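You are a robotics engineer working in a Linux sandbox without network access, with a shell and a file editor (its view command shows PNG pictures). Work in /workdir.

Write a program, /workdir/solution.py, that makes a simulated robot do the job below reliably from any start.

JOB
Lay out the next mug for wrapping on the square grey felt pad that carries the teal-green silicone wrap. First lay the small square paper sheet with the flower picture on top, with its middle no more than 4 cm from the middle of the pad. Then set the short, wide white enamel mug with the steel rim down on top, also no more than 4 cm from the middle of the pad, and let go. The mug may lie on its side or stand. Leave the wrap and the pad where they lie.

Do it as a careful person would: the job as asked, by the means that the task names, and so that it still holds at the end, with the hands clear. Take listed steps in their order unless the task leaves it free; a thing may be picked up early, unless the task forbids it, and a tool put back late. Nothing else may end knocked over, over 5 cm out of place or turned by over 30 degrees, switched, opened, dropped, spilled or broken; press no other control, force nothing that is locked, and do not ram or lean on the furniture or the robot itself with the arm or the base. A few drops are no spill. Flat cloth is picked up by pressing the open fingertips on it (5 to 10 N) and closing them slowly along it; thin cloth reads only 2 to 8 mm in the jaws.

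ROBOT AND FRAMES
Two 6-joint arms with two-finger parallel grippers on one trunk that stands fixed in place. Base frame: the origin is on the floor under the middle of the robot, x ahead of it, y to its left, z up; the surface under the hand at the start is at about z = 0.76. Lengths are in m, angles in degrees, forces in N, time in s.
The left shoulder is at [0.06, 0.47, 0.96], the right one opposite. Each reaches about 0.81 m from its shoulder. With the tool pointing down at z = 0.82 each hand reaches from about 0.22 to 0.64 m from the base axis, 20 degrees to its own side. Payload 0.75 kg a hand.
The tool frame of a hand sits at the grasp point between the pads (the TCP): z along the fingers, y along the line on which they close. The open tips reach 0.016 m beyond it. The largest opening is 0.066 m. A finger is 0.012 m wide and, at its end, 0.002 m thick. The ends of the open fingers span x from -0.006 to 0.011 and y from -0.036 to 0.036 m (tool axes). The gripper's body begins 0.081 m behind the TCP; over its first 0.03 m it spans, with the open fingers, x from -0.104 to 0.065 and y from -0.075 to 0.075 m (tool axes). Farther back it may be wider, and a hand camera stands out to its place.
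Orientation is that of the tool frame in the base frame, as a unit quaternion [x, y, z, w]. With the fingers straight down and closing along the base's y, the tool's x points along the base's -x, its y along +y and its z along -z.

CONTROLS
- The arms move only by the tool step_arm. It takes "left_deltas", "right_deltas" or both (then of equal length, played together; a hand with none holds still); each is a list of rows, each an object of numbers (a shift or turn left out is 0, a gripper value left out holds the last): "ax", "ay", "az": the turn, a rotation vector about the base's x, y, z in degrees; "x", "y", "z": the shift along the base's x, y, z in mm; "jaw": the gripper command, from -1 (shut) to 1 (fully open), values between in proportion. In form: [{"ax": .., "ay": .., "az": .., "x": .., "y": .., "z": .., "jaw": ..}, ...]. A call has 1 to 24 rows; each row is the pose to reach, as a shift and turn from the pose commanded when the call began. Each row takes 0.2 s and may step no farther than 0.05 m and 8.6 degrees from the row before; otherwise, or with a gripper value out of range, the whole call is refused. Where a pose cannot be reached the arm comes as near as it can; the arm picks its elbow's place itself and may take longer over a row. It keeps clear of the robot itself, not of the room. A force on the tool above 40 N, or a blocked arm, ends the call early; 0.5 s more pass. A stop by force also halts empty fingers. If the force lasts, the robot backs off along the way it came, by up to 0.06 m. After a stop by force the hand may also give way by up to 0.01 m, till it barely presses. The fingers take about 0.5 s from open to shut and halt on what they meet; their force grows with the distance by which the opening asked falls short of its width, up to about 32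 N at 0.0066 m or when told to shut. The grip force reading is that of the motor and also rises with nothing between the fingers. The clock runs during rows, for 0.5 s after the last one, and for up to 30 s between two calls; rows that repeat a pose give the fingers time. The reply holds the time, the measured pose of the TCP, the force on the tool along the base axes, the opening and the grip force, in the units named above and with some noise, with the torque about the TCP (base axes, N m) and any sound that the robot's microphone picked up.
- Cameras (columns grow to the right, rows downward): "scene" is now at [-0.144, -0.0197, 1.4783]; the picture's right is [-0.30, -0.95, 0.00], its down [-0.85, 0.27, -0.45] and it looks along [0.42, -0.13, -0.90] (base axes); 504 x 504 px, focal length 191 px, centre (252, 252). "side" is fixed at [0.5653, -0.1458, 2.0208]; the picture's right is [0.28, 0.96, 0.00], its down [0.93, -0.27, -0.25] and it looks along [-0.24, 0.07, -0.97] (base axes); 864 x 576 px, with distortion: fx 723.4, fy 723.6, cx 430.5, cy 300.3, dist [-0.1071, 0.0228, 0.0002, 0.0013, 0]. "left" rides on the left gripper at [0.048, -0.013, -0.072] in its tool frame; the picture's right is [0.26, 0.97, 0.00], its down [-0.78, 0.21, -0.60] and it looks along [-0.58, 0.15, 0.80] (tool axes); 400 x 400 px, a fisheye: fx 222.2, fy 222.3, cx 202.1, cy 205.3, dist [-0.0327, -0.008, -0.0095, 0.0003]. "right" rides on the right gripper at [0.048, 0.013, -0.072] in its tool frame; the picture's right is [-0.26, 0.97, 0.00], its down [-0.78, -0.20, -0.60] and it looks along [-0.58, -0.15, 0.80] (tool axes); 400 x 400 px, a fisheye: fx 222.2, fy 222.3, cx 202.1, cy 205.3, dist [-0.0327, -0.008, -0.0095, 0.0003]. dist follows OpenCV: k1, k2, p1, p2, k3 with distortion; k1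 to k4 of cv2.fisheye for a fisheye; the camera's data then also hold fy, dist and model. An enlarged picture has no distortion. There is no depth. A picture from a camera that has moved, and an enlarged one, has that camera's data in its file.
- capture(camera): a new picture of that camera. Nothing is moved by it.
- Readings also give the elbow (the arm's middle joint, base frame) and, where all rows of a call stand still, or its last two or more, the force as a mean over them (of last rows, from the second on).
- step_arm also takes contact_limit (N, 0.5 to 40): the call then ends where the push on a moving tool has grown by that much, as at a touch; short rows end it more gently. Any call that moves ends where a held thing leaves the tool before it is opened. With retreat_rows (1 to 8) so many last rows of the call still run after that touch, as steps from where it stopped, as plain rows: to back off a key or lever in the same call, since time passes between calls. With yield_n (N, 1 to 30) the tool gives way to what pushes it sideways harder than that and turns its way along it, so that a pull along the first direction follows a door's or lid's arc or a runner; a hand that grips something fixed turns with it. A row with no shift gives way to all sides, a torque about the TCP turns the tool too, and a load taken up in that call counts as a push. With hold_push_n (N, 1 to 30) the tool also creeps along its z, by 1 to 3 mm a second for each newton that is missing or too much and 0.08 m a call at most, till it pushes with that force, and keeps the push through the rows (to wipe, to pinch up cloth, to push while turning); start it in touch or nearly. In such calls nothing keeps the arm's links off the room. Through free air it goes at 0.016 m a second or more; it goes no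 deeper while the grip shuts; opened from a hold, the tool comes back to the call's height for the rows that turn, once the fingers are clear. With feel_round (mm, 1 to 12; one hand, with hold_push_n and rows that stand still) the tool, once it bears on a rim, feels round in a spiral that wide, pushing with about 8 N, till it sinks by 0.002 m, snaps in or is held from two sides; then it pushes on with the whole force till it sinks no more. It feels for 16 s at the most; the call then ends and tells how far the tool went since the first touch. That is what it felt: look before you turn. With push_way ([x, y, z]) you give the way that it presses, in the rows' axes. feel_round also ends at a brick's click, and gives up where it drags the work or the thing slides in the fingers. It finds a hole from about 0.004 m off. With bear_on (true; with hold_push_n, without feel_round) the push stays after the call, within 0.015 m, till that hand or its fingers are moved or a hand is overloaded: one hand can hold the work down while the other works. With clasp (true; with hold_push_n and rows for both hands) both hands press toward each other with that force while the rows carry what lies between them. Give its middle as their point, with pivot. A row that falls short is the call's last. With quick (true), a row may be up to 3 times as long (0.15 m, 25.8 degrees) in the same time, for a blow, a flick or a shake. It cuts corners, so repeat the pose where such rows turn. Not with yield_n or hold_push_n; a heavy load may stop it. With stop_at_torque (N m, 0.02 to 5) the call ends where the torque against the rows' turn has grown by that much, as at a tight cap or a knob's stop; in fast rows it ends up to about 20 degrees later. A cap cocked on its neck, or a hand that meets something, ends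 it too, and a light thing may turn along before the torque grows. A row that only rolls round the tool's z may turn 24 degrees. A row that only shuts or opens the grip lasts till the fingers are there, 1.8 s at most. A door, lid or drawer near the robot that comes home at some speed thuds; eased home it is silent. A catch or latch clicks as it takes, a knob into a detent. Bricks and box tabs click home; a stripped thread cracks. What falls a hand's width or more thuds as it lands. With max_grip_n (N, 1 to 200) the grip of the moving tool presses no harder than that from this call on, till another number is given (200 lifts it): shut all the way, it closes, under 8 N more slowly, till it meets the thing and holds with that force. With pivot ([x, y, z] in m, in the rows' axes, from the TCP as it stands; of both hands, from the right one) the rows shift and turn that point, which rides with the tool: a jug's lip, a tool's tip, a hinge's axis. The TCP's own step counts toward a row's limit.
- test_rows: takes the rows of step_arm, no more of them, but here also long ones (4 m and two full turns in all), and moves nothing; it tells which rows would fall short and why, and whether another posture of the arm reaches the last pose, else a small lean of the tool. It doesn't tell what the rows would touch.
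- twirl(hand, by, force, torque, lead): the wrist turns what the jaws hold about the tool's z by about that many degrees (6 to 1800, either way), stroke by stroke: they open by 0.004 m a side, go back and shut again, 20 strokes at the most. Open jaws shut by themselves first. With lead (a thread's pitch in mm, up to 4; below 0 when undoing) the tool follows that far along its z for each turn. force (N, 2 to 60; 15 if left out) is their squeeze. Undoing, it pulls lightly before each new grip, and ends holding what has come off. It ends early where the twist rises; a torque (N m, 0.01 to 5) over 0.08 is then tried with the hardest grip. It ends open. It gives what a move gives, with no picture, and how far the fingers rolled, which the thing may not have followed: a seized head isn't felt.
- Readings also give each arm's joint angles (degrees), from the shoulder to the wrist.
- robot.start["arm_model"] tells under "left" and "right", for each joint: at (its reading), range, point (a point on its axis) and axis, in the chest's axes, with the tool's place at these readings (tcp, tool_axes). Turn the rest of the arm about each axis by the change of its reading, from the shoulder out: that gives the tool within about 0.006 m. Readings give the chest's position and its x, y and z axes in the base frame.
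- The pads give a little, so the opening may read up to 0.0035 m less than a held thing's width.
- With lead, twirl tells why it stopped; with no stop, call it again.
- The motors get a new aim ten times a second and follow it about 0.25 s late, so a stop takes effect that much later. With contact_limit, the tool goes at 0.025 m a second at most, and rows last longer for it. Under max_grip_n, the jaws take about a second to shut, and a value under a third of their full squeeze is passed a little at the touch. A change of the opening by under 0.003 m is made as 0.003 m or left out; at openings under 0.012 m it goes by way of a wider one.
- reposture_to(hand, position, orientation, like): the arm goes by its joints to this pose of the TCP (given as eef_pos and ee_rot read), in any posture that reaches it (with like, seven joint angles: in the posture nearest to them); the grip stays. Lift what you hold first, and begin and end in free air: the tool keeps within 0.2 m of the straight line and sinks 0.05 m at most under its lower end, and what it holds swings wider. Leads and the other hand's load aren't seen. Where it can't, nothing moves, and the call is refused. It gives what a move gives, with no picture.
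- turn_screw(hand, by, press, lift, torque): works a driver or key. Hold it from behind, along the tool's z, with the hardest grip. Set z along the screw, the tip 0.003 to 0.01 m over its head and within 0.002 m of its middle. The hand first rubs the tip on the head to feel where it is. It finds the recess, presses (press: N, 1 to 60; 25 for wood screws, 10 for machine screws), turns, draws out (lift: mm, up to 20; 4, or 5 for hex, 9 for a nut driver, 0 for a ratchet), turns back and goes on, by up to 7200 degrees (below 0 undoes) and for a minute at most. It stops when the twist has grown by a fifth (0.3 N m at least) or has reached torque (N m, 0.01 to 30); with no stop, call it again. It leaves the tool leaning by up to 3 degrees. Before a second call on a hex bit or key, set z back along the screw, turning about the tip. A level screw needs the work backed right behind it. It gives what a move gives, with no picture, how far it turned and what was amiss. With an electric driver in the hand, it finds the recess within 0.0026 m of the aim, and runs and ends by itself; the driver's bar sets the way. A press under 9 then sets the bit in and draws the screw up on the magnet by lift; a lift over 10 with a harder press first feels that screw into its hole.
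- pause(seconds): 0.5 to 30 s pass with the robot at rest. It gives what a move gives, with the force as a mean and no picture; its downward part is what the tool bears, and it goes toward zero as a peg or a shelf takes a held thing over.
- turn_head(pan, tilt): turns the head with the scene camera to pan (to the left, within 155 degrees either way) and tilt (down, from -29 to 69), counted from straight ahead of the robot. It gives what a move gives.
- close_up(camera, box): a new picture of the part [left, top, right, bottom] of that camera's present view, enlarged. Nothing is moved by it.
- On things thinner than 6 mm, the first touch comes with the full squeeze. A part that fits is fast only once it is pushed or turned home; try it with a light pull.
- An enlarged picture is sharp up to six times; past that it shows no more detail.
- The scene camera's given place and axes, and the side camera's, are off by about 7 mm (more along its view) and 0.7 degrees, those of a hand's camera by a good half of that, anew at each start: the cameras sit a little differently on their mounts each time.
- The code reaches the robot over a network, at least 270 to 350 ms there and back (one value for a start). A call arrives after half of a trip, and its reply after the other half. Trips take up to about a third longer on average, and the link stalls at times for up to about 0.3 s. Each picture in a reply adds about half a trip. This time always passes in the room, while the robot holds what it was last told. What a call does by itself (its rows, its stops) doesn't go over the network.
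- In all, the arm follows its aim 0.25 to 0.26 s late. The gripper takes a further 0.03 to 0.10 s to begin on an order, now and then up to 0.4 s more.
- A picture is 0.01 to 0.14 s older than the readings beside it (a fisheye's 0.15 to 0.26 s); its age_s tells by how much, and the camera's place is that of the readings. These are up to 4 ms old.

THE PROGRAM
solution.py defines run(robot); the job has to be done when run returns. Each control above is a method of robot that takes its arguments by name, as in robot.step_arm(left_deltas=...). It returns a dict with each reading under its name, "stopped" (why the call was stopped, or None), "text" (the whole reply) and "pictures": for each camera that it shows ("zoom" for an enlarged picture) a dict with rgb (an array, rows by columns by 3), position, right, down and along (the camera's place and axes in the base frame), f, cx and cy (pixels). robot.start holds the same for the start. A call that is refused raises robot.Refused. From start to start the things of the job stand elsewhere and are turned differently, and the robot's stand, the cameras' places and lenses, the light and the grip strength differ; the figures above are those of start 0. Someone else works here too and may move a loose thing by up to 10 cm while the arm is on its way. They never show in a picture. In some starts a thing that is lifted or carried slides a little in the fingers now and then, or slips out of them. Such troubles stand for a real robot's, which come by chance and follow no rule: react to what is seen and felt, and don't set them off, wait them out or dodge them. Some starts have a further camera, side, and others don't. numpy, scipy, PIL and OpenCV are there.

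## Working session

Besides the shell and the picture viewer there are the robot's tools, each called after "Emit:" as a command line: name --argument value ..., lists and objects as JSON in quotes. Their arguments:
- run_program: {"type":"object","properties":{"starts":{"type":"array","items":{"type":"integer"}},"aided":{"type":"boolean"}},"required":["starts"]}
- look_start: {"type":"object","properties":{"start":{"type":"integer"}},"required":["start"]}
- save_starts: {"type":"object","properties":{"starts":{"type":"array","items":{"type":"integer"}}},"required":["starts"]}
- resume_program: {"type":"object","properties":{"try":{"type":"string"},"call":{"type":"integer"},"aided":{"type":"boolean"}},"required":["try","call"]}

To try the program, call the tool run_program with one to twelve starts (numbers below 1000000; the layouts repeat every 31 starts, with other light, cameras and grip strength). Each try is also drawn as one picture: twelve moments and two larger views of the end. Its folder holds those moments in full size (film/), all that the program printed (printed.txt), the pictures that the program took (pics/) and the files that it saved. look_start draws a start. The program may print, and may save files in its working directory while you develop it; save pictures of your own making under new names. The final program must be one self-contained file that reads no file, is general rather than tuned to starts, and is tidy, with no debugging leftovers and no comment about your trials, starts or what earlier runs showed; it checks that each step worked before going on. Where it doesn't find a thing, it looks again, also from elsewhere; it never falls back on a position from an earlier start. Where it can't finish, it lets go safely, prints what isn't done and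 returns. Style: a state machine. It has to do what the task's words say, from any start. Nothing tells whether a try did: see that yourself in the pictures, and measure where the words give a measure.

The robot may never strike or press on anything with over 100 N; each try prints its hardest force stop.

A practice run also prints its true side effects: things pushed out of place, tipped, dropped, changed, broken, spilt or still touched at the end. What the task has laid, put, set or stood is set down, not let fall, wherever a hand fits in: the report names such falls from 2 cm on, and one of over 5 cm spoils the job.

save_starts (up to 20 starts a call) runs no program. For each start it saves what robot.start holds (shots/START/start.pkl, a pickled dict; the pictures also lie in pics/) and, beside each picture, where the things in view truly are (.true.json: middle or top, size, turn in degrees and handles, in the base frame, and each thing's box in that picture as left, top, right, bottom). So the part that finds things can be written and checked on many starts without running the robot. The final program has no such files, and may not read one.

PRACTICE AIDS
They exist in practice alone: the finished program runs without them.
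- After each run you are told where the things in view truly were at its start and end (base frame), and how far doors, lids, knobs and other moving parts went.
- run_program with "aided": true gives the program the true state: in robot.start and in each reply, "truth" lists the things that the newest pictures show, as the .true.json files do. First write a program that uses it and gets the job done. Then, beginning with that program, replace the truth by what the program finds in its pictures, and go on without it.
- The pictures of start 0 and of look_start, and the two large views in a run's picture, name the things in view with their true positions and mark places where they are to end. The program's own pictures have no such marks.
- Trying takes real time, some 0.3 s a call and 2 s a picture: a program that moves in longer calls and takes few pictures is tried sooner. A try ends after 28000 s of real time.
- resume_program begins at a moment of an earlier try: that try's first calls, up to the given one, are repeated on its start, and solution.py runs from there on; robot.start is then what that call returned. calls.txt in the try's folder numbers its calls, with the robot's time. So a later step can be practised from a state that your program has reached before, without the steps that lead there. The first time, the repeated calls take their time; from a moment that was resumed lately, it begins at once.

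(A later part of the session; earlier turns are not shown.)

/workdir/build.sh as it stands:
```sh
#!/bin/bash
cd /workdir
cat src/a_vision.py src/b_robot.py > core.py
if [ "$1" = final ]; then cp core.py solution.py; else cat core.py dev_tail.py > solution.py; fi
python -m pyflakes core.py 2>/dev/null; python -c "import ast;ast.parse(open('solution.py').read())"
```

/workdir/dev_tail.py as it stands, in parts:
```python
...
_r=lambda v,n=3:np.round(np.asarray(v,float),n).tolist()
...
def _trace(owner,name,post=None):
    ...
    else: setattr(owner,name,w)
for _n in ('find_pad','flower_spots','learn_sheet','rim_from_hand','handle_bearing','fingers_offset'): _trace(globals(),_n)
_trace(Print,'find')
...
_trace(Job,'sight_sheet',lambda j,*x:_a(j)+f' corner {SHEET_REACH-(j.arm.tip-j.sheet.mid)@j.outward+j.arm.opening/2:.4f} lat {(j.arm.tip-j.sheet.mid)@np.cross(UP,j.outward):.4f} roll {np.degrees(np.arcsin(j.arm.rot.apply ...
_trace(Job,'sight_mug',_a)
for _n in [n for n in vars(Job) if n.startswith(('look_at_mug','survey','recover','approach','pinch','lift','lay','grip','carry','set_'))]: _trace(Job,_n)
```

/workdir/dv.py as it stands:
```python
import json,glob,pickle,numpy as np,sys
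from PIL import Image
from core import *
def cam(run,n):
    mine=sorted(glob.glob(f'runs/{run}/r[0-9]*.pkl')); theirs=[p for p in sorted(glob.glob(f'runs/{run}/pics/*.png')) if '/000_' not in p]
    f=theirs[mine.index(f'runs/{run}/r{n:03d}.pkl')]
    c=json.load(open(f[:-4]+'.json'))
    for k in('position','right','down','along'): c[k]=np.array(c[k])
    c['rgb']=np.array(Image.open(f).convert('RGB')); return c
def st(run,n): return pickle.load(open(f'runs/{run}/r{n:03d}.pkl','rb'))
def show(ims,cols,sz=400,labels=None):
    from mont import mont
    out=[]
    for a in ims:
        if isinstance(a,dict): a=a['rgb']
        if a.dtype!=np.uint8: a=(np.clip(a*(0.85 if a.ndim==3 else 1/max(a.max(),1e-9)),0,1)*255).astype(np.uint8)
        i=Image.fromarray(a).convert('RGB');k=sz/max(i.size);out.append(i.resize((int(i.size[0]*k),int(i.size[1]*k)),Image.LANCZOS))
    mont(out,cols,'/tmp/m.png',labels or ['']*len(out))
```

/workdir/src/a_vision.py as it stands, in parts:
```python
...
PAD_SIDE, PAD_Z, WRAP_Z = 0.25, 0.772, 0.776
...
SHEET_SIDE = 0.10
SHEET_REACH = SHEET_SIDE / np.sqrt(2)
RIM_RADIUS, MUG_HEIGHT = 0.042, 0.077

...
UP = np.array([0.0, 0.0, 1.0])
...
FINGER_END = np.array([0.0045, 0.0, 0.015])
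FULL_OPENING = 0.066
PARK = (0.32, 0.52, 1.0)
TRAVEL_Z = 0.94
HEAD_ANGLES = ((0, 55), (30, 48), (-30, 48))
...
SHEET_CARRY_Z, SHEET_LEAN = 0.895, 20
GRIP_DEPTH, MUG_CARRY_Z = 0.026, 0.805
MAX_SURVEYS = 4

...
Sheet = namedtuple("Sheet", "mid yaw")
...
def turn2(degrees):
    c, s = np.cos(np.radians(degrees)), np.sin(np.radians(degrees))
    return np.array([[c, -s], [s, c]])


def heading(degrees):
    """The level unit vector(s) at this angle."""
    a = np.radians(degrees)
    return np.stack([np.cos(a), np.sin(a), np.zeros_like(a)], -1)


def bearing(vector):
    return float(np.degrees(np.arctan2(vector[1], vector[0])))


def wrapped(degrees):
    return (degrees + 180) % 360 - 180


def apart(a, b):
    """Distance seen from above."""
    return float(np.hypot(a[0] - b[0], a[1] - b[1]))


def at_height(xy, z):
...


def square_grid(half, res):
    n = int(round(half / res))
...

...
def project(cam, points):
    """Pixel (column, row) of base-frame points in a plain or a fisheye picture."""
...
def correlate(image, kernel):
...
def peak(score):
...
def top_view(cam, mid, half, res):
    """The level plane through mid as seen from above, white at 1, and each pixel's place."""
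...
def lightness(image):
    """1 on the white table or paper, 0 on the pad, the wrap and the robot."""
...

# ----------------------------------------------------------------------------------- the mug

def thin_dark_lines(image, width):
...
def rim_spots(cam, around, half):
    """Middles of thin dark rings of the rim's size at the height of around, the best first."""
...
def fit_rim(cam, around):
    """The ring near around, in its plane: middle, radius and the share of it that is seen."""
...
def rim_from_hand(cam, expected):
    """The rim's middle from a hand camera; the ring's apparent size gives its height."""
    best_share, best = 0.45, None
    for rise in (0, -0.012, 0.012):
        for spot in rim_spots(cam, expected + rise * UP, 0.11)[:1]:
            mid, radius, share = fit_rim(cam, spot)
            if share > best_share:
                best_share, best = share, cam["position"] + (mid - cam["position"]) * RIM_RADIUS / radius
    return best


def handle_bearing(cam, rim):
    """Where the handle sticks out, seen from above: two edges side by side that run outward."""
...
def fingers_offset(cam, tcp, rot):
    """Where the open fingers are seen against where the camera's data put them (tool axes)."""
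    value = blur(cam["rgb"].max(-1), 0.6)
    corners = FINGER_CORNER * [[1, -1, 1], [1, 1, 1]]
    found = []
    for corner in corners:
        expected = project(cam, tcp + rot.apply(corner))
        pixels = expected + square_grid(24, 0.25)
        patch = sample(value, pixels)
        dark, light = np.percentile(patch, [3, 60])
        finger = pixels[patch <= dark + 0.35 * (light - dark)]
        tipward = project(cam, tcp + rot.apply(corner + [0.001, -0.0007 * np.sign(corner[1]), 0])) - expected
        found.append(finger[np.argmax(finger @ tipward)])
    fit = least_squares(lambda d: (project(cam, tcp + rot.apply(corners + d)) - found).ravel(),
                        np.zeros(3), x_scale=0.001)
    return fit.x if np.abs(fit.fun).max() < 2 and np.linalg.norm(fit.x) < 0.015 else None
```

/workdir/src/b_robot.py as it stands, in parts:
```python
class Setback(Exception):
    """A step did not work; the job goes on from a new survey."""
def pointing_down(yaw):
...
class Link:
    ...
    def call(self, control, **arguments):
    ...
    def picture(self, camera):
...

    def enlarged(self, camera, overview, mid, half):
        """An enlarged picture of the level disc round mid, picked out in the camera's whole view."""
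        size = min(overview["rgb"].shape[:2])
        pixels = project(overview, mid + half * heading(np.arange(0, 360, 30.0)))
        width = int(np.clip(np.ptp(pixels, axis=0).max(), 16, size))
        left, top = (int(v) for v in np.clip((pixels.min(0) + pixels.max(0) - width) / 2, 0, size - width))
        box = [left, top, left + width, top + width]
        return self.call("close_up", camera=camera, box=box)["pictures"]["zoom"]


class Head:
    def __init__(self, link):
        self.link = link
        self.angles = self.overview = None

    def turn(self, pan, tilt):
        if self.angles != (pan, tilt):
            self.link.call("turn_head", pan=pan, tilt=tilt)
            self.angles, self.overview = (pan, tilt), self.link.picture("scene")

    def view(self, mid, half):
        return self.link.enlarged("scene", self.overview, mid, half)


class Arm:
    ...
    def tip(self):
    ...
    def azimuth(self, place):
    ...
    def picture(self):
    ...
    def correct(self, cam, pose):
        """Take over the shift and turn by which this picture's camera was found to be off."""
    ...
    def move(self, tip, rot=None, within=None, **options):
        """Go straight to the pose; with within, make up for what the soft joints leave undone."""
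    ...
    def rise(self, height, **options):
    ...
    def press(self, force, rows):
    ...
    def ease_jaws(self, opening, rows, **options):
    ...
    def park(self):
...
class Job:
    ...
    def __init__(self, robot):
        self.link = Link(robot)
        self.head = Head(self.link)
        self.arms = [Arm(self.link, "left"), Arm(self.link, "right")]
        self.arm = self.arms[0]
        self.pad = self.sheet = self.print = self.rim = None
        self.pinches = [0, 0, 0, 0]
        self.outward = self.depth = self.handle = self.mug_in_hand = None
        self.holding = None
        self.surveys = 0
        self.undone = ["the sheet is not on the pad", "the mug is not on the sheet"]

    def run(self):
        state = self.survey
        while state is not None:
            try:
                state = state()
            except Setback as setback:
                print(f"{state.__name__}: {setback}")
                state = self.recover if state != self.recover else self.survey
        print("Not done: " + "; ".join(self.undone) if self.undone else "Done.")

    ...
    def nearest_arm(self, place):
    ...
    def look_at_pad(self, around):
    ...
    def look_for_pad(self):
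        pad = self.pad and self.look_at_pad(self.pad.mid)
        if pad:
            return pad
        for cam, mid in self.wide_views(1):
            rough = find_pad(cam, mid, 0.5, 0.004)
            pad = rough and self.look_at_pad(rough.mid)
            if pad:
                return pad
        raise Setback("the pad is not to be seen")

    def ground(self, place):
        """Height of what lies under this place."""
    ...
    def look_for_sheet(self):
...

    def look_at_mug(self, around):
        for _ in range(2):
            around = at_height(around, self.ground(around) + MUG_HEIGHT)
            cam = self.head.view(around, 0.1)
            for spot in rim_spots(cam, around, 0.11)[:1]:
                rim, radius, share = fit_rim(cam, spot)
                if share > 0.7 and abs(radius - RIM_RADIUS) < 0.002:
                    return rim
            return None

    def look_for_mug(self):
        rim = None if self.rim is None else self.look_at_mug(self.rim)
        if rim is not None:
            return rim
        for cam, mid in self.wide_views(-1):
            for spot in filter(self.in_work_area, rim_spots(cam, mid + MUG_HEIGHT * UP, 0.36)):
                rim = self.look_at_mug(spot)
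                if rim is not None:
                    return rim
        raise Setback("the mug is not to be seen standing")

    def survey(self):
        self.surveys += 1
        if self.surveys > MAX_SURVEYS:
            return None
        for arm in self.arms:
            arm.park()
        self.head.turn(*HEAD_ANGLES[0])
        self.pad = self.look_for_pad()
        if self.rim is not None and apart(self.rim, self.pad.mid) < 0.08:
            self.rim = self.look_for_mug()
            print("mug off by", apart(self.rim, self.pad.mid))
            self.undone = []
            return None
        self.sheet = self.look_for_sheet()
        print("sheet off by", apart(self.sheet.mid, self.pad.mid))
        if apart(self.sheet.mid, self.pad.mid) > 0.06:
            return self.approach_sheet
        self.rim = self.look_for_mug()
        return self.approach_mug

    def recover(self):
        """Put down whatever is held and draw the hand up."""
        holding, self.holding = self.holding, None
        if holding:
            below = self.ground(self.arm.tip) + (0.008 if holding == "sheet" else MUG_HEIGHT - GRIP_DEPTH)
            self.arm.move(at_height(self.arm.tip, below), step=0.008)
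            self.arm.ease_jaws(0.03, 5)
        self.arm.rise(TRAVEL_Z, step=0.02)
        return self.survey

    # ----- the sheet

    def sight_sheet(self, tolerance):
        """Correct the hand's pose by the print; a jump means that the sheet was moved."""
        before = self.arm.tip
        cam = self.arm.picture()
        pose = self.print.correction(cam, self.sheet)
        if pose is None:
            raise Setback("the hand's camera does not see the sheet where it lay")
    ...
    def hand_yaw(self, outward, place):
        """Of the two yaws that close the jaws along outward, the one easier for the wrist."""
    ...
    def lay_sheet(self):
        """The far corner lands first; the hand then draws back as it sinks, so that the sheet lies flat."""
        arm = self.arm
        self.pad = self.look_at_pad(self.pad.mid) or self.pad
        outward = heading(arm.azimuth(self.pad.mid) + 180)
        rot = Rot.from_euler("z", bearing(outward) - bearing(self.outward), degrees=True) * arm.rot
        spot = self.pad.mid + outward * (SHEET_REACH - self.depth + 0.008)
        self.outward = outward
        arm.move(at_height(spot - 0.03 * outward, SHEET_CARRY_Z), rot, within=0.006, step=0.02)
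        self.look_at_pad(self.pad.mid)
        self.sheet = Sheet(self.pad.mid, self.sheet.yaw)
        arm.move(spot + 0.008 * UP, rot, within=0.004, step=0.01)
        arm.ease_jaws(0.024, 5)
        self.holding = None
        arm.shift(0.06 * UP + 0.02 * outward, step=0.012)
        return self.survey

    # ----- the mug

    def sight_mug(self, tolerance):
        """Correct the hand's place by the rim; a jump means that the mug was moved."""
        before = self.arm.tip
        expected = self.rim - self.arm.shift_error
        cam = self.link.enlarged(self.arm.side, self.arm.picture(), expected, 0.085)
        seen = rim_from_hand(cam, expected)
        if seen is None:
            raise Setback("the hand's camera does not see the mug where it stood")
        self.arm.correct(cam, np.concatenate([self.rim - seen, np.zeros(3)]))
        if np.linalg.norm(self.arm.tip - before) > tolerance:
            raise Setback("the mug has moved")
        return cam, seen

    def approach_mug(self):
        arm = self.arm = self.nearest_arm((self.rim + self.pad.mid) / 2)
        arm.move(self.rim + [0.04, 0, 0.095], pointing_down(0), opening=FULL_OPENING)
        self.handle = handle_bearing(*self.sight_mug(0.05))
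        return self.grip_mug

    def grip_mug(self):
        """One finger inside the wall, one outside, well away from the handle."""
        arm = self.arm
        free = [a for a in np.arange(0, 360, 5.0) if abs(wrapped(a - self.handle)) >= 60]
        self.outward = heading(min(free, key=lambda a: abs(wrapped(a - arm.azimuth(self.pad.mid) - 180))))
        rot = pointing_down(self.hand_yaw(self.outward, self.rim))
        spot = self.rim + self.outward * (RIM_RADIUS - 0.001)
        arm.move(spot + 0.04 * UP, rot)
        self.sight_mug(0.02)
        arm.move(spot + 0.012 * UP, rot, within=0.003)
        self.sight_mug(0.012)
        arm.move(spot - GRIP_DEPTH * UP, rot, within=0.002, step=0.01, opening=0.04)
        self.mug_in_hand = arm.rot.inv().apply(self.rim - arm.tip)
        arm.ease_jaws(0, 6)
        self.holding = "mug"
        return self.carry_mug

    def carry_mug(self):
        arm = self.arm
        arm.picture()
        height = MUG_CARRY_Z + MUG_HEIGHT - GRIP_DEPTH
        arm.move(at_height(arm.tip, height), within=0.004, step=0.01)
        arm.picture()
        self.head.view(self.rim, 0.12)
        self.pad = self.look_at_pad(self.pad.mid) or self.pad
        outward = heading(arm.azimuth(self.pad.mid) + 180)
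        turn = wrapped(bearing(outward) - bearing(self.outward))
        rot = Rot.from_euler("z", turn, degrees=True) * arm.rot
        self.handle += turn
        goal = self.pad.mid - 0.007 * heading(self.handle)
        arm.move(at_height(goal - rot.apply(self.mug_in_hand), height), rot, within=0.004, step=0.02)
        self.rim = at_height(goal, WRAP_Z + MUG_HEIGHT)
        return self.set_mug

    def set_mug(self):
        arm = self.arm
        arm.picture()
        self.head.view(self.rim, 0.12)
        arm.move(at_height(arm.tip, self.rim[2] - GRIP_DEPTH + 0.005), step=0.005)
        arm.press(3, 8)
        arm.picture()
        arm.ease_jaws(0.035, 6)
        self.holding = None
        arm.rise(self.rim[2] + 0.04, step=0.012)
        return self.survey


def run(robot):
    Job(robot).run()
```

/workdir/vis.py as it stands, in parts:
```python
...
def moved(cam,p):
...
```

```bash
cd /workdir; sed -n '/lay_sheet -> survey/,$p' runs/010_start2/log.txt | cut -c1-200 | sed 's/S \[.*\] 1.0 M/M/'; python - <<'E'
from dv import *
R='010_start2'
ns=[int(f[-7:-4]) for f in sorted(glob.glob(f'runs/{R}/r[0-9]*.pkl'))][-15:]
show([cam(R,n) for n in ns],5,320,[str(n) for n in ns])
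E
```

```text
* lay_sheet -> survey 79.0s 
  31 t51.2 left n4 {'z': 121.0}  -> [0.3426, -0.0154, 0.9492] F [0.3, -0.1, -9.0] op 0.024 0.0  
  32 t55.2 left n16 {'x': -18.1, 'y': 535.4, 'z': 65.8, 'ax': 18.8, 'ay': 4.1, 'az': -28.7, 'jaw': 1.0}  -> [0.3251, 0.5163, 1.0399] F [-5.7, -2.3, -7.4] op 0.0658 0.0  
  33 t55.2 close_up scene M [0.288, -0.385, 0.799] -41.0 0 P [0.38, -0.088, 0.766]
* find_pad -> ([0.372, -0.086, 0.776], 1.5000) 0.4s 
  34 t55.2 close_up scene M [0.288, -0.385, 0.799] -41.0 0 P [0.38, -0.088, 0.766]
* find -> ([0.366, -0.083, 0.777], -18.0000) 0.1s 
  35 t55.2 close_up scene M [0.288, -0.385, 0.799] -41.0 0 P [0.38, -0.088, 0.766]
  36 t55.2 close_up scene M [0.288, -0.385, 0.799] -41.0 0 P [0.38, -0.088, 0.766]
* look_at_mug -> [0.2701, -0.3739, 0.837] 1.5s 
* survey -> approach_mug 12.3s 
  37 t59.7 right n5 {'x': -10.1, 'y': 146.2, 'z': -69.8, 'ax': -0.6, 'ay': -0.1, 'jaw': 1.0}  -> [0.3154, -0.3751, 0.9547] F [0.4, 0.4, 6.9] op 0.066 0.1  
  38 t59.7 capture right M [0.288, -0.385, 0.799] -41.0 0 P [0.38, -0.088, 0.766]
* fingers_offset -> [-0.0032, -0.002, 0.0111] 0.0s 
  39 t59.7 close_up right M [0.288, -0.385, 0.799] -41.0 0 P [0.38, -0.088, 0.766]
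* rim_from_hand -> [0.2848, -0.3852, 0.8294] 0.1s 
* sight_mug -> (cam, [0.2848, -0.3852, 0.8294]) 2.4s tip [0.2997, -0.3658, 0.9363] err [-0.0114, 0.0092, -0.0034] [0.0, 0.0, 0.0]
* handle_bearing -> 320.0000 0.0s 
* approach_mug -> grip_mug 5.4s 
  40 t62.8 right n6 {'x': -56.8, 'y': -42.4, 'z': -59.3, 'ax': 0.3, 'ay': 1.0, 'az': -40.0}  -> [0.2578, -0.4162, 0.8909] F [12.1, 4.8, -1.1] op 0.066 0.0  
  41 t62.8 capture right M [0.288, -0.385, 0.799] -41.0 0 P [0.38, -0.088, 0.766]
  42 t62.8 close_up right M [0.288, -0.385, 0.799] -41.0 0 P [0.38, -0.088, 0.766]
* rim_from_hand -> [0.2784, -0.3848, 0.8288] 0.1s 
* sight_mug -> (cam, [0.2784, -0.3848, 0.8288]) 2.1s tip [0.2465, -0.4063, 0.8731] err [-0.0075, 0.0072, -0.0029] [0.0, 0.0, 0.0]
  43 t64.9 right n1 {'x': -3.2, 'y': 0.8, 'z': -24.0, 'ax': 0.6, 'ay': -1.3, 'az': -0.7}  -> [0.2559, -0.4159, 0.8726] F [0.5, -0.9, 7.4] op 0.066 0.0  
  44 t65.9 right n1 {'x': -1.3, 'y': 0.5, 'z': -5.7, 'ax': -0.4, 'ay': 1.4, 'az': 0.7}  -> [0.2539, -0.4157, 0.8649] F [-0.9, -0.5, 6.5] op 0.066 0.0  
  45 t65.9 capture right M [0.288, -0.385, 0.799] -41.0 0 P [0.38, -0.088, 0.766]
  46 t65.9 close_up right M [0.288, -0.385, 0.799] -41.0 0 P [0.38, -0.088, 0.766]
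* rim_from_hand -> [0.2778, -0.3826, 0.8286] 0.1s 
* sight_mug -> (cam, [0.2778, -0.3826, 0.8286]) 2.3s tip [0.2439, -0.4076, 0.8472] err [-0.0066, 0.0052, -0.0027] [0.0, 0.0, 0.0]
  47 t68.6 right n4 {'x': -0.1, 'y': 2.3, 'z': -36.2, 'ax': -0.2, 'ay': 0.1, 'az': 0.2, 'jaw': 0.2}  -> [0.2548, -0.4118, 0.8298] F [1.2, -1.1, 9.0] op 0.0399 0.0  
  48 t69.6 right n1 {'x': -1.0, 'y': -1.6, 'z': -1.1, 'ax': 0.2, 'ay': 0.2, 'az': -0.1, 'jaw': 0.2}  -> [0.2539, -0.4131, 0.8281] F [2.0, 2.1, 7.2] op 0.0399 0.0  
  49 t71.9 right n6 {'jaw': -1.0}  -> [0.2529, -0.4134, 0.8273] F [0.4, -1.1, 4.8] op 0.0026 20.9  
* grip_mug -> carry_mug 16.4s 
  50 t71.9 capture right M [0.286, -0.389, 0.799] -42.0 1 P [0.38, -0.088, 0.766]
  51 t74.2 right n5 {'z': 46.4}  -> [0.246, -0.415, 0.8653] F [2.2, 1.1, -14.8] op 0.0026 21.4  
  52 t75.5 right n2 {'x': 6.9, 'y': 1.6, 'z': 8.4, 'ax': 0.5, 'ay': -2.0, 'az': -0.1}  -> [0.2529, -0.4137, 0.8736] F [0.7, 0.8, -13.9] op 0.0026 21.1  
  53 t75.5 capture right M [0.286, -0.389, 0.846] -42.0 1 P [0.38, -0.088, 0.766]
  54 t75.5 close_up scene M [0.286, -0.389, 0.847] -42.0 1 P [0.38, -0.088, 0.766]
  55 t75.5 close_up scene M [0.286, -0.389, 0.847] -42.0 1 P [0.38, -0.088, 0.766]
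* find_pad -> ([0.372, -0.086, 0.776], 1.5000) 0.4s 
  56 t81.4 right n16 {'x': 97.8, 'y': 292.7, 'z': 0.1, 'az': 0.9}  -> [0.3542, -0.1248, 0.8755] F [-11.0, -13.5, -1.6] op 0.0026 21.0  
  57 t82.5 right n1 {'x': -3.5, 'y': 3.8, 'z': -1.8, 'ay': 1.4, 'az': -0.1}  -> [0.3514, -0.12, 0.8738] F [-10.7, -13.6, -2.2] op 0.0026 21.1  
* carry_mug -> set_mug 21.1s 
  58 t82.5 capture right M [0.383, -0.098, 0.845] -41.0 1 P [0.38, -0.088, 0.766]
  59 t82.5 close_up scene M [0.383, -0.098, 0.846] -41.0 1 P [0.38, -0.088, 0.766]
  60 t85.4 right n5 {'z': -24.1}  -> [0.3537, -0.1172, 0.854] F [2.0, 2.3, 4.7] op 0.0026 20.7  
  61 t87.8 right n8 {} {'hold_push_n': 3} -> [0.3544, -0.1163, 0.8406] F [1.7, 1.7, 8.6] op 0.0026 21.6  
  62 t87.8 capture right M [0.387, -0.094, 0.813] -41.0 1 P [0.38, -0.088, 0.766]
  63 t91.5 right n6 {'jaw': 0.1}  -> [0.3542, -0.1161, 0.8405] F [1.4, 2.5, 1.2] op 0.035 0.0  
  64 t93.6 right n6 {'z': 70.2}  -> [0.3502, -0.1202, 0.8869] F [0.0, -0.1, -9.0] op 0.035 0.0  
* set_mug -> survey 31.4s 
  65 t94.8 right n2 {'z': 68.1}  -> [0.352, -0.1173, 0.9535] F [0.4, -0.1, -7.8] op 0.035 0.1  
  66 t98.0 right n12 {'x': -27.5, 'y': -402.7, 'z': 61.5, 'ax': 2.1, 'ay': -1.1, 'az': 39.0, 'jaw': 1.0}  -> [0.3264, -0.5167, 1.0315] F [-2.9, 1.2, -8.5] op 0.066 0.0  
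  67 t98.0 close_up scene M [0.386, -0.095, 0.813] -41.0 0 P [0.38, -0.088, 0.766]
* find_pad -> ([0.372, -0.086, 0.776], 1.5000) 0.4s 
  68 t98.0 close_up scene M [0.386, -0.095, 0.813] -41.0 0 P [0.38, -0.088, 0.766]
* look_at_mug -> [0.3673, -0.0848, 0.853] 1.8s 
* survey -> None 7.5s 
```

View /tmp/m.png

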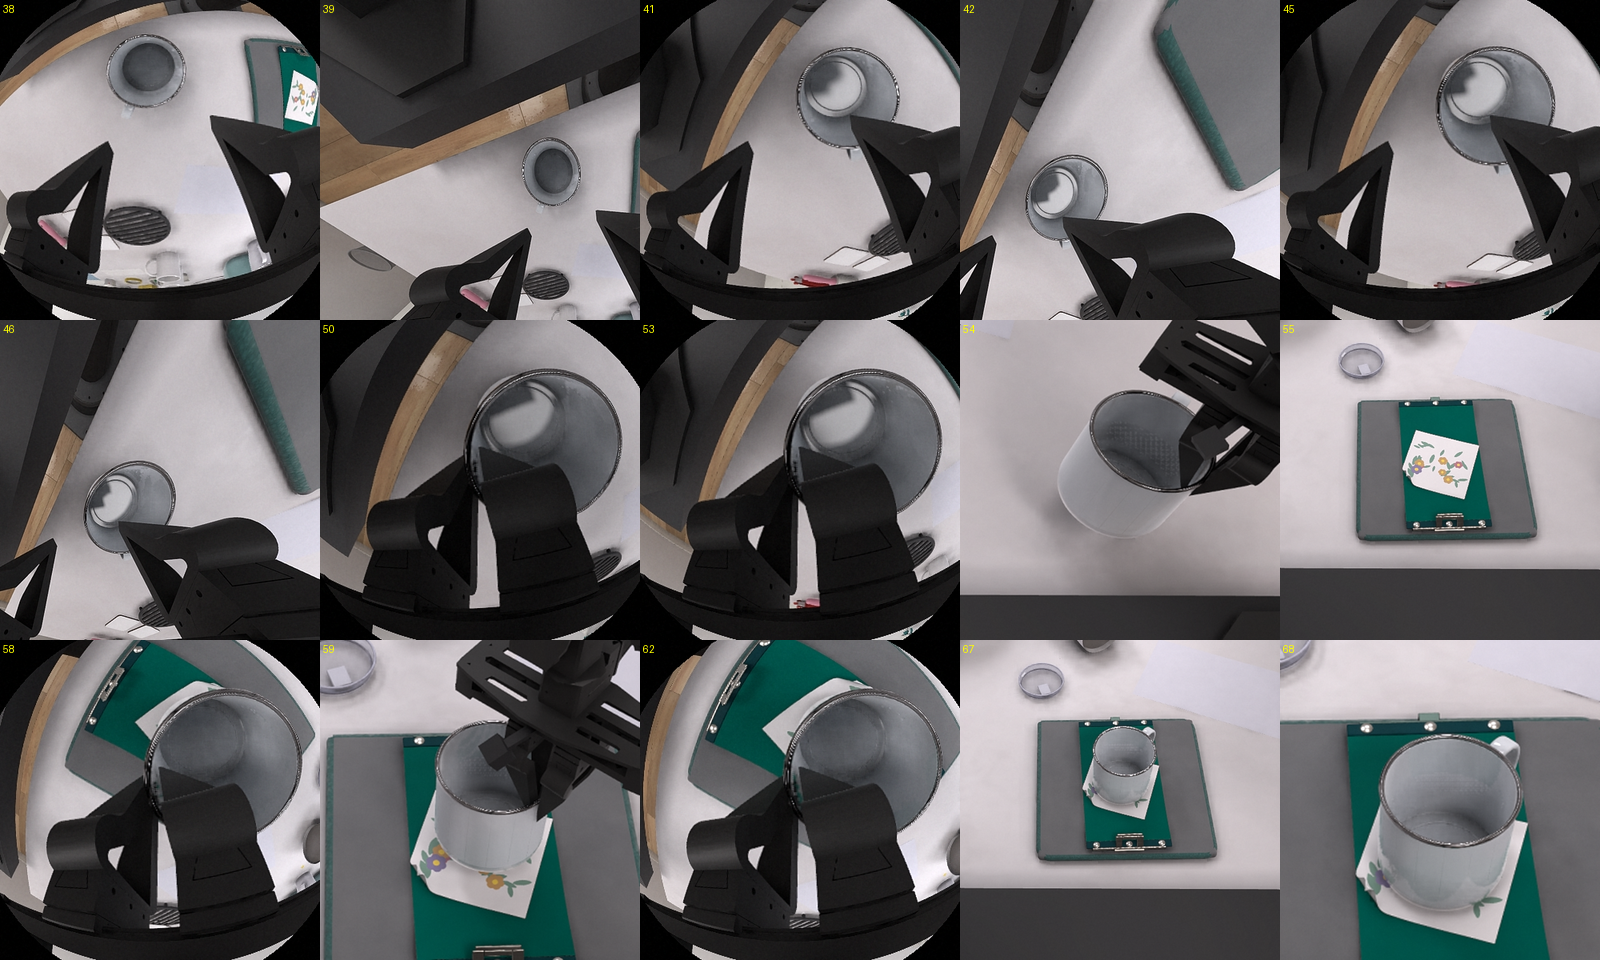

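```bash
cd /workdir; python - <<'E'
p='src/a_vision.py';s=open(p).read()
s=s.replace('''# ----------------------------------------------------------------------------------- the mug
''','''def sheet_under_mug(cam, pad, rim):
    """The sheet on the pad, from the white that shows round the mug."""
    res = 0.002
    image, places = top_view(cam, pad.mid, 0.2, res)
    shown = np.abs((places - pad.mid)[..., :2] @ turn2(pad.yaw)).max(-1) < PAD_SIDE / 2 - 0.008
    for level in rim - np.linspace(0, MUG_HEIGHT, 12)[:, None] * UP:
        scale = (cam["position"][2] - pad.mid[2]) / (cam["position"][2] - level[2])
        shadow = cam["position"] + (level - cam["position"]) * scale
        shown &= np.linalg.norm(places - shadow, axis=-1) > RIM_RADIUS * scale + 0.003
    votes = (2 * lightness(image) - 1) * shown
    grid = square_grid(SHEET_REACH + res, res)

    def best_at(yaw):
        square = np.abs(grid @ turn2(yaw)).max(-1) < SHEET_SIDE / 2
        score = correlate(votes, square / square.sum())
        return score.max(), yaw, peak(score)

    share, yaw, spot = max(map(best_at, np.arange(0, 90, 3.0)))
    return Sheet(places[spot], yaw) if share > 0.08 else None


# ----------------------------------------------------------------------------------- the mug
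''')
s=s.replace("GRIP_DEPTH, MUG_CARRY_Z = 0.026, 0.805\nMAX_SURVEYS = 4","GRIP_DEPTH, MUG_CARRY_Z = 0.026, 0.801\nALLOWED, GOOD_ENOUGH = 0.04, 0.032\nMAX_SURVEYS = 9")
s=s.replace("np.linalg.norm(fit.x) < 0.015","np.linalg.norm(fit.x) < 0.02")
s=s.replace("best_share, best = 0.45, None","best_share, best = 0.35, None")
open(p,'w').write(s)

p='src/b_robot.py';s=open(p).read()
a=s.index('\n    def enlarged(');b=s.index('\n\nclass Head')
s=s[:a]+s[b:]
s=s.replace('''        return self.link.enlarged("scene", self.overview, mid, half)
''','''        """An enlarged picture of the level disc round mid."""
        size = min(self.overview["rgb"].shape[:2])
        pixels = project(self.overview, mid + half * heading(np.arange(0, 360, 30.0)))
        width = int(np.clip(np.ptp(pixels, axis=0).max(), 16, size))
        left, top = (int(v) for v in np.clip((pixels.min(0) + pixels.max(0) - width) / 2, 0, size - width))
        box = [left, top, left + width, top + width]
        return self.link.call("close_up", camera="scene", box=box)["pictures"]["zoom"]
''')
a=s.index('    def look_at_mug');b=s.index('    def look_for_mug')
s=s[:a]+'''    def look_at_mug(self, around):
        around = at_height(around, self.ground(around) + MUG_HEIGHT)
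        cam = self.head.view(around, 0.1)
        for spot in rim_spots(cam, around, 0.11)[:1]:
            rim, radius, share = fit_rim(cam, spot)
            if share > 0.7 and abs(radius - RIM_RADIUS) < 0.002:
                return rim
        return None

'''+s[b:]
a=s.index('    def survey(');b=s.index('    # ----- the sheet')
s=s[:a]+'''    def survey(self):
        """With the hands clear, see how things lie and choose what to do next."""
        self.surveys += 1
        for arm in self.arms:
            arm.park()
        self.head.turn(*HEAD_ANGLES[0])
        self.undone = [SHEET_UNDONE, MUG_UNDONE]
        self.pad = self.look_for_pad()
        if self.mug_taken:
            self.rim = self.look_for_mug()
        covered = self.mug_taken and apart(self.rim, self.pad.mid) < 0.13
        sheet = covered and sheet_under_mug(self.head.view(self.pad.mid, 0.22), self.pad, self.rim)
        self.sheet = sheet or self.look_for_sheet()
        sheet_off = apart(self.sheet.mid, self.pad.mid)
        mug_off = max(apart(self.rim + along * heading(self.handle), self.pad.mid)
                      for along in (0, HANDLE_LENGTH / 2)) if covered else np.inf
        self.undone = [text for text, off in zip(self.undone, (sheet_off, mug_off)) if off > ALLOWED]
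        if max(sheet_off, mug_off) < GOOD_ENOUGH or self.surveys >= MAX_SURVEYS:
            return None
        self.setting_aside = sheet_off >= GOOD_ENOUGH
        if self.setting_aside and not covered:
            return self.approach_sheet
        if not self.mug_taken:
            self.rim = self.mug_home = self.look_for_mug()
        return self.approach_mug

    def recover(self):
        """Put down whatever is still held and draw the hand up."""
        arm, holding, self.holding = self.arm, self.holding, None
        if holding == "sheet":
            arm.move(at_height(arm.tip + 0.03 * self.outward, self.ground(arm.tip) + 0.012), step=0.01)
            arm.ease_jaws(0.024, 5)
        elif holding == "mug" and arm.opening > EMPTY_OPENING:
            self.stand_mug()
        arm.rise(TRAVEL_Z, step=0.02)
        return self.survey

'''+s[b:]
s=s.replace('''                state = self.recover if state != self.recover else self.survey
''','''                state = self.survey if state == self.recover else self.recover
                if self.surveys >= MAX_SURVEYS:
                    break
''')
s=s.replace('''        self.holding = None
        self.surveys = 0
        self.undone = ["the sheet is not on the pad", "the mug is not on the sheet"]
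''','''        self.corner = self.mug_home = self.holding = None
        self.mug_taken = self.setting_aside = False
        self.surveys = 0
        self.undone = [SHEET_UNDONE, MUG_UNDONE]
''')
s=s.replace('''        self.look_at_pad(self.pad.mid)
        self.sheet = Sheet''','''        self.sheet = Sheet''')
a=s.index('    # ----- the mug');b=s.index('def run(robot)')
s=s[:a]+'''    # ----- the mug

    def sight_mug(self, tolerance):
        """Correct the hand's place by the rim; a jump means that the mug was moved."""
        before = self.arm.tip
        cam = self.arm.picture()
        seen = rim_from_hand(cam, self.rim - self.arm.shift_error)
        if seen is None:
            raise Setback("the hand's camera does not see the mug where it stood")
        self.arm.correct(cam, np.concatenate([self.rim - seen, np.zeros(3)]))
        if np.linalg.norm(self.arm.tip - before) > tolerance:
            raise Setback("the mug has moved")
        return cam, seen

    def check_hold(self):
        """See that the mug is in the jaws, and how it hangs there."""
        arm = self.arm
        if arm.opening < EMPTY_OPENING:
            raise Setback("the mug is not in the jaws")
        cam = arm.picture()
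        offset = arm.shift_error - (0 if arm.fingers is None else arm.rot.apply(arm.fingers))
        seen = rim_from_hand(cam, arm.tip + arm.rot.apply(self.mug_in_hand) - offset)
        if seen is not None:
            self.mug_in_hand = arm.rot.inv().apply(seen + offset - arm.tip)

    def move_mug(self, foot, rot, **options):
        """Bring the middle of the mug's foot to this place."""
        self.rim = foot + MUG_HEIGHT * UP
        self.arm.move(self.rim - rot.apply(self.mug_in_hand), rot, **options)

    def approach_mug(self):
        arm = self.arm = self.nearest_arm((self.rim + self.pad.mid) / 2)
        arm.move(self.rim + [0.035, 0, 0.06], pointing_down(0), opening=FULL_OPENING)
        self.handle = handle_bearing(*self.sight_mug(0.05))
        return self.grip_mug

    def grip_mug(self):
        """One finger inside the wall, one outside, well away from the handle."""
        arm = self.arm
        free = [a for a in np.arange(0, 360, 5.0) if abs(wrapped(a - self.handle)) >= 60]
        self.outward = heading(min(free, key=lambda a: abs(wrapped(a - arm.azimuth(self.pad.mid) - 180))))
        rot = pointing_down(self.hand_yaw(self.outward, self.rim))
        spot = self.rim + self.outward * (RIM_RADIUS - 0.001)
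        arm.move(spot + 0.04 * UP, rot)
        self.sight_mug(0.02)
        arm.move(spot + 0.012 * UP, rot, within=0.003)
        self.sight_mug(0.012)
        arm.move(spot - GRIP_DEPTH * UP, rot, within=0.002, step=0.01, opening=0.04)
        self.mug_in_hand = arm.rot.inv().apply(self.rim - arm.tip)
        arm.ease_jaws(0, 6)
        self.holding, self.mug_taken = "mug", True
        return self.lift_mug

    def lift_mug(self):
        self.move_mug(at_height(self.rim, MUG_CARRY_Z), self.arm.rot, within=0.004, step=0.01)
        self.check_hold()
        return self.carry_mug

    def way_onto_pad(self, start):
        """A place at the pad's edge from which the way to its middle passes neither end of the wrap."""
        ways = [a for a in np.arange(0, 360, 5.0) if abs(np.sin(np.radians(a - self.pad.yaw))) > 0.66]
        gates = [gate for gate in self.pad.mid + 0.17 * heading(ways)
                 if gate[0] > 0.24 and apart(gate, self.arm.shoulder) < 0.58]
        return min(gates, key=lambda gate: apart(gate, start), default=start)

    def carry_mug(self):
        arm = self.arm
        self.pad = self.look_at_pad(self.pad.mid) or self.pad
        turn = wrapped(arm.azimuth(self.pad.mid) + 180 - bearing(self.outward))
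        rot = Rot.from_euler("z", turn, degrees=True) * arm.rot
        self.handle += turn
        if self.setting_aside:
            route = [self.way_onto_pad(self.mug_home), self.mug_home]
        else:
            route = [(self.pad.mid + self.sheet.mid) / 2 - HANDLE_LENGTH / 4 * heading(self.handle)]
            if apart(self.rim, self.pad.mid) > 0.12:
                route.insert(0, self.way_onto_pad(self.rim))
        for place in route:
            self.move_mug(at_height(place, MUG_CARRY_Z), rot, within=0.005, step=0.02)
            self.check_hold()
        return self.set_mug

    def stand_mug(self):
        """Lower the mug till it stands, then let go."""
        arm = self.arm
        rim = arm.tip + arm.rot.apply(self.mug_in_hand)
        self.move_mug(at_height(rim, self.ground(rim) + 0.005), arm.rot, step=0.005)
        for _ in range(3):
            height = arm.tip[2]
            arm.press(3, 6)
            if height - arm.tip[2] < 0.004:
                break
        arm.ease_jaws(0.035, 6)
        self.holding = None

    def set_mug(self):
        self.stand_mug()
        self.arm.rise(self.rim[2] + 0.04, step=0.012)
        return self.survey


'''+s[b:]
open(p,'w').write(s)
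p='src/a_vision.py';s=open(p).read()
s=s.replace("RIM_RADIUS, MUG_HEIGHT = 0.042, 0.077","RIM_RADIUS, MUG_HEIGHT, HANDLE_LENGTH = 0.042, 0.077, 0.029")
s=s.replace("FULL_OPENING = 0.066","FULL_OPENING, EMPTY_OPENING = 0.066, 0.0006")
s=s.replace("MAX_SURVEYS = 9\n",'''MAX_SURVEYS = 9

SHEET_UNDONE = "the sheet is not seen within 4 cm of the pad's middle"
MUG_UNDONE = "the mug is not seen standing within 4 cm of the pad's middle"
''')
open(p,'w').write(s)
s=open('dev_tail.py').read()
s=s.replace("'rim_from_hand',","'rim_from_hand','sheet_under_mug',")
s=s.replace("_trace(Job,'sight_mug',_a)","_trace(Job,'sight_mug',_a); _trace(Job,'check_hold',lambda j:str(_r(j.mug_in_hand,4)))")
open('dev_tail.py','w').write(s)
E
./build.sh
```

```text
(no output)
```

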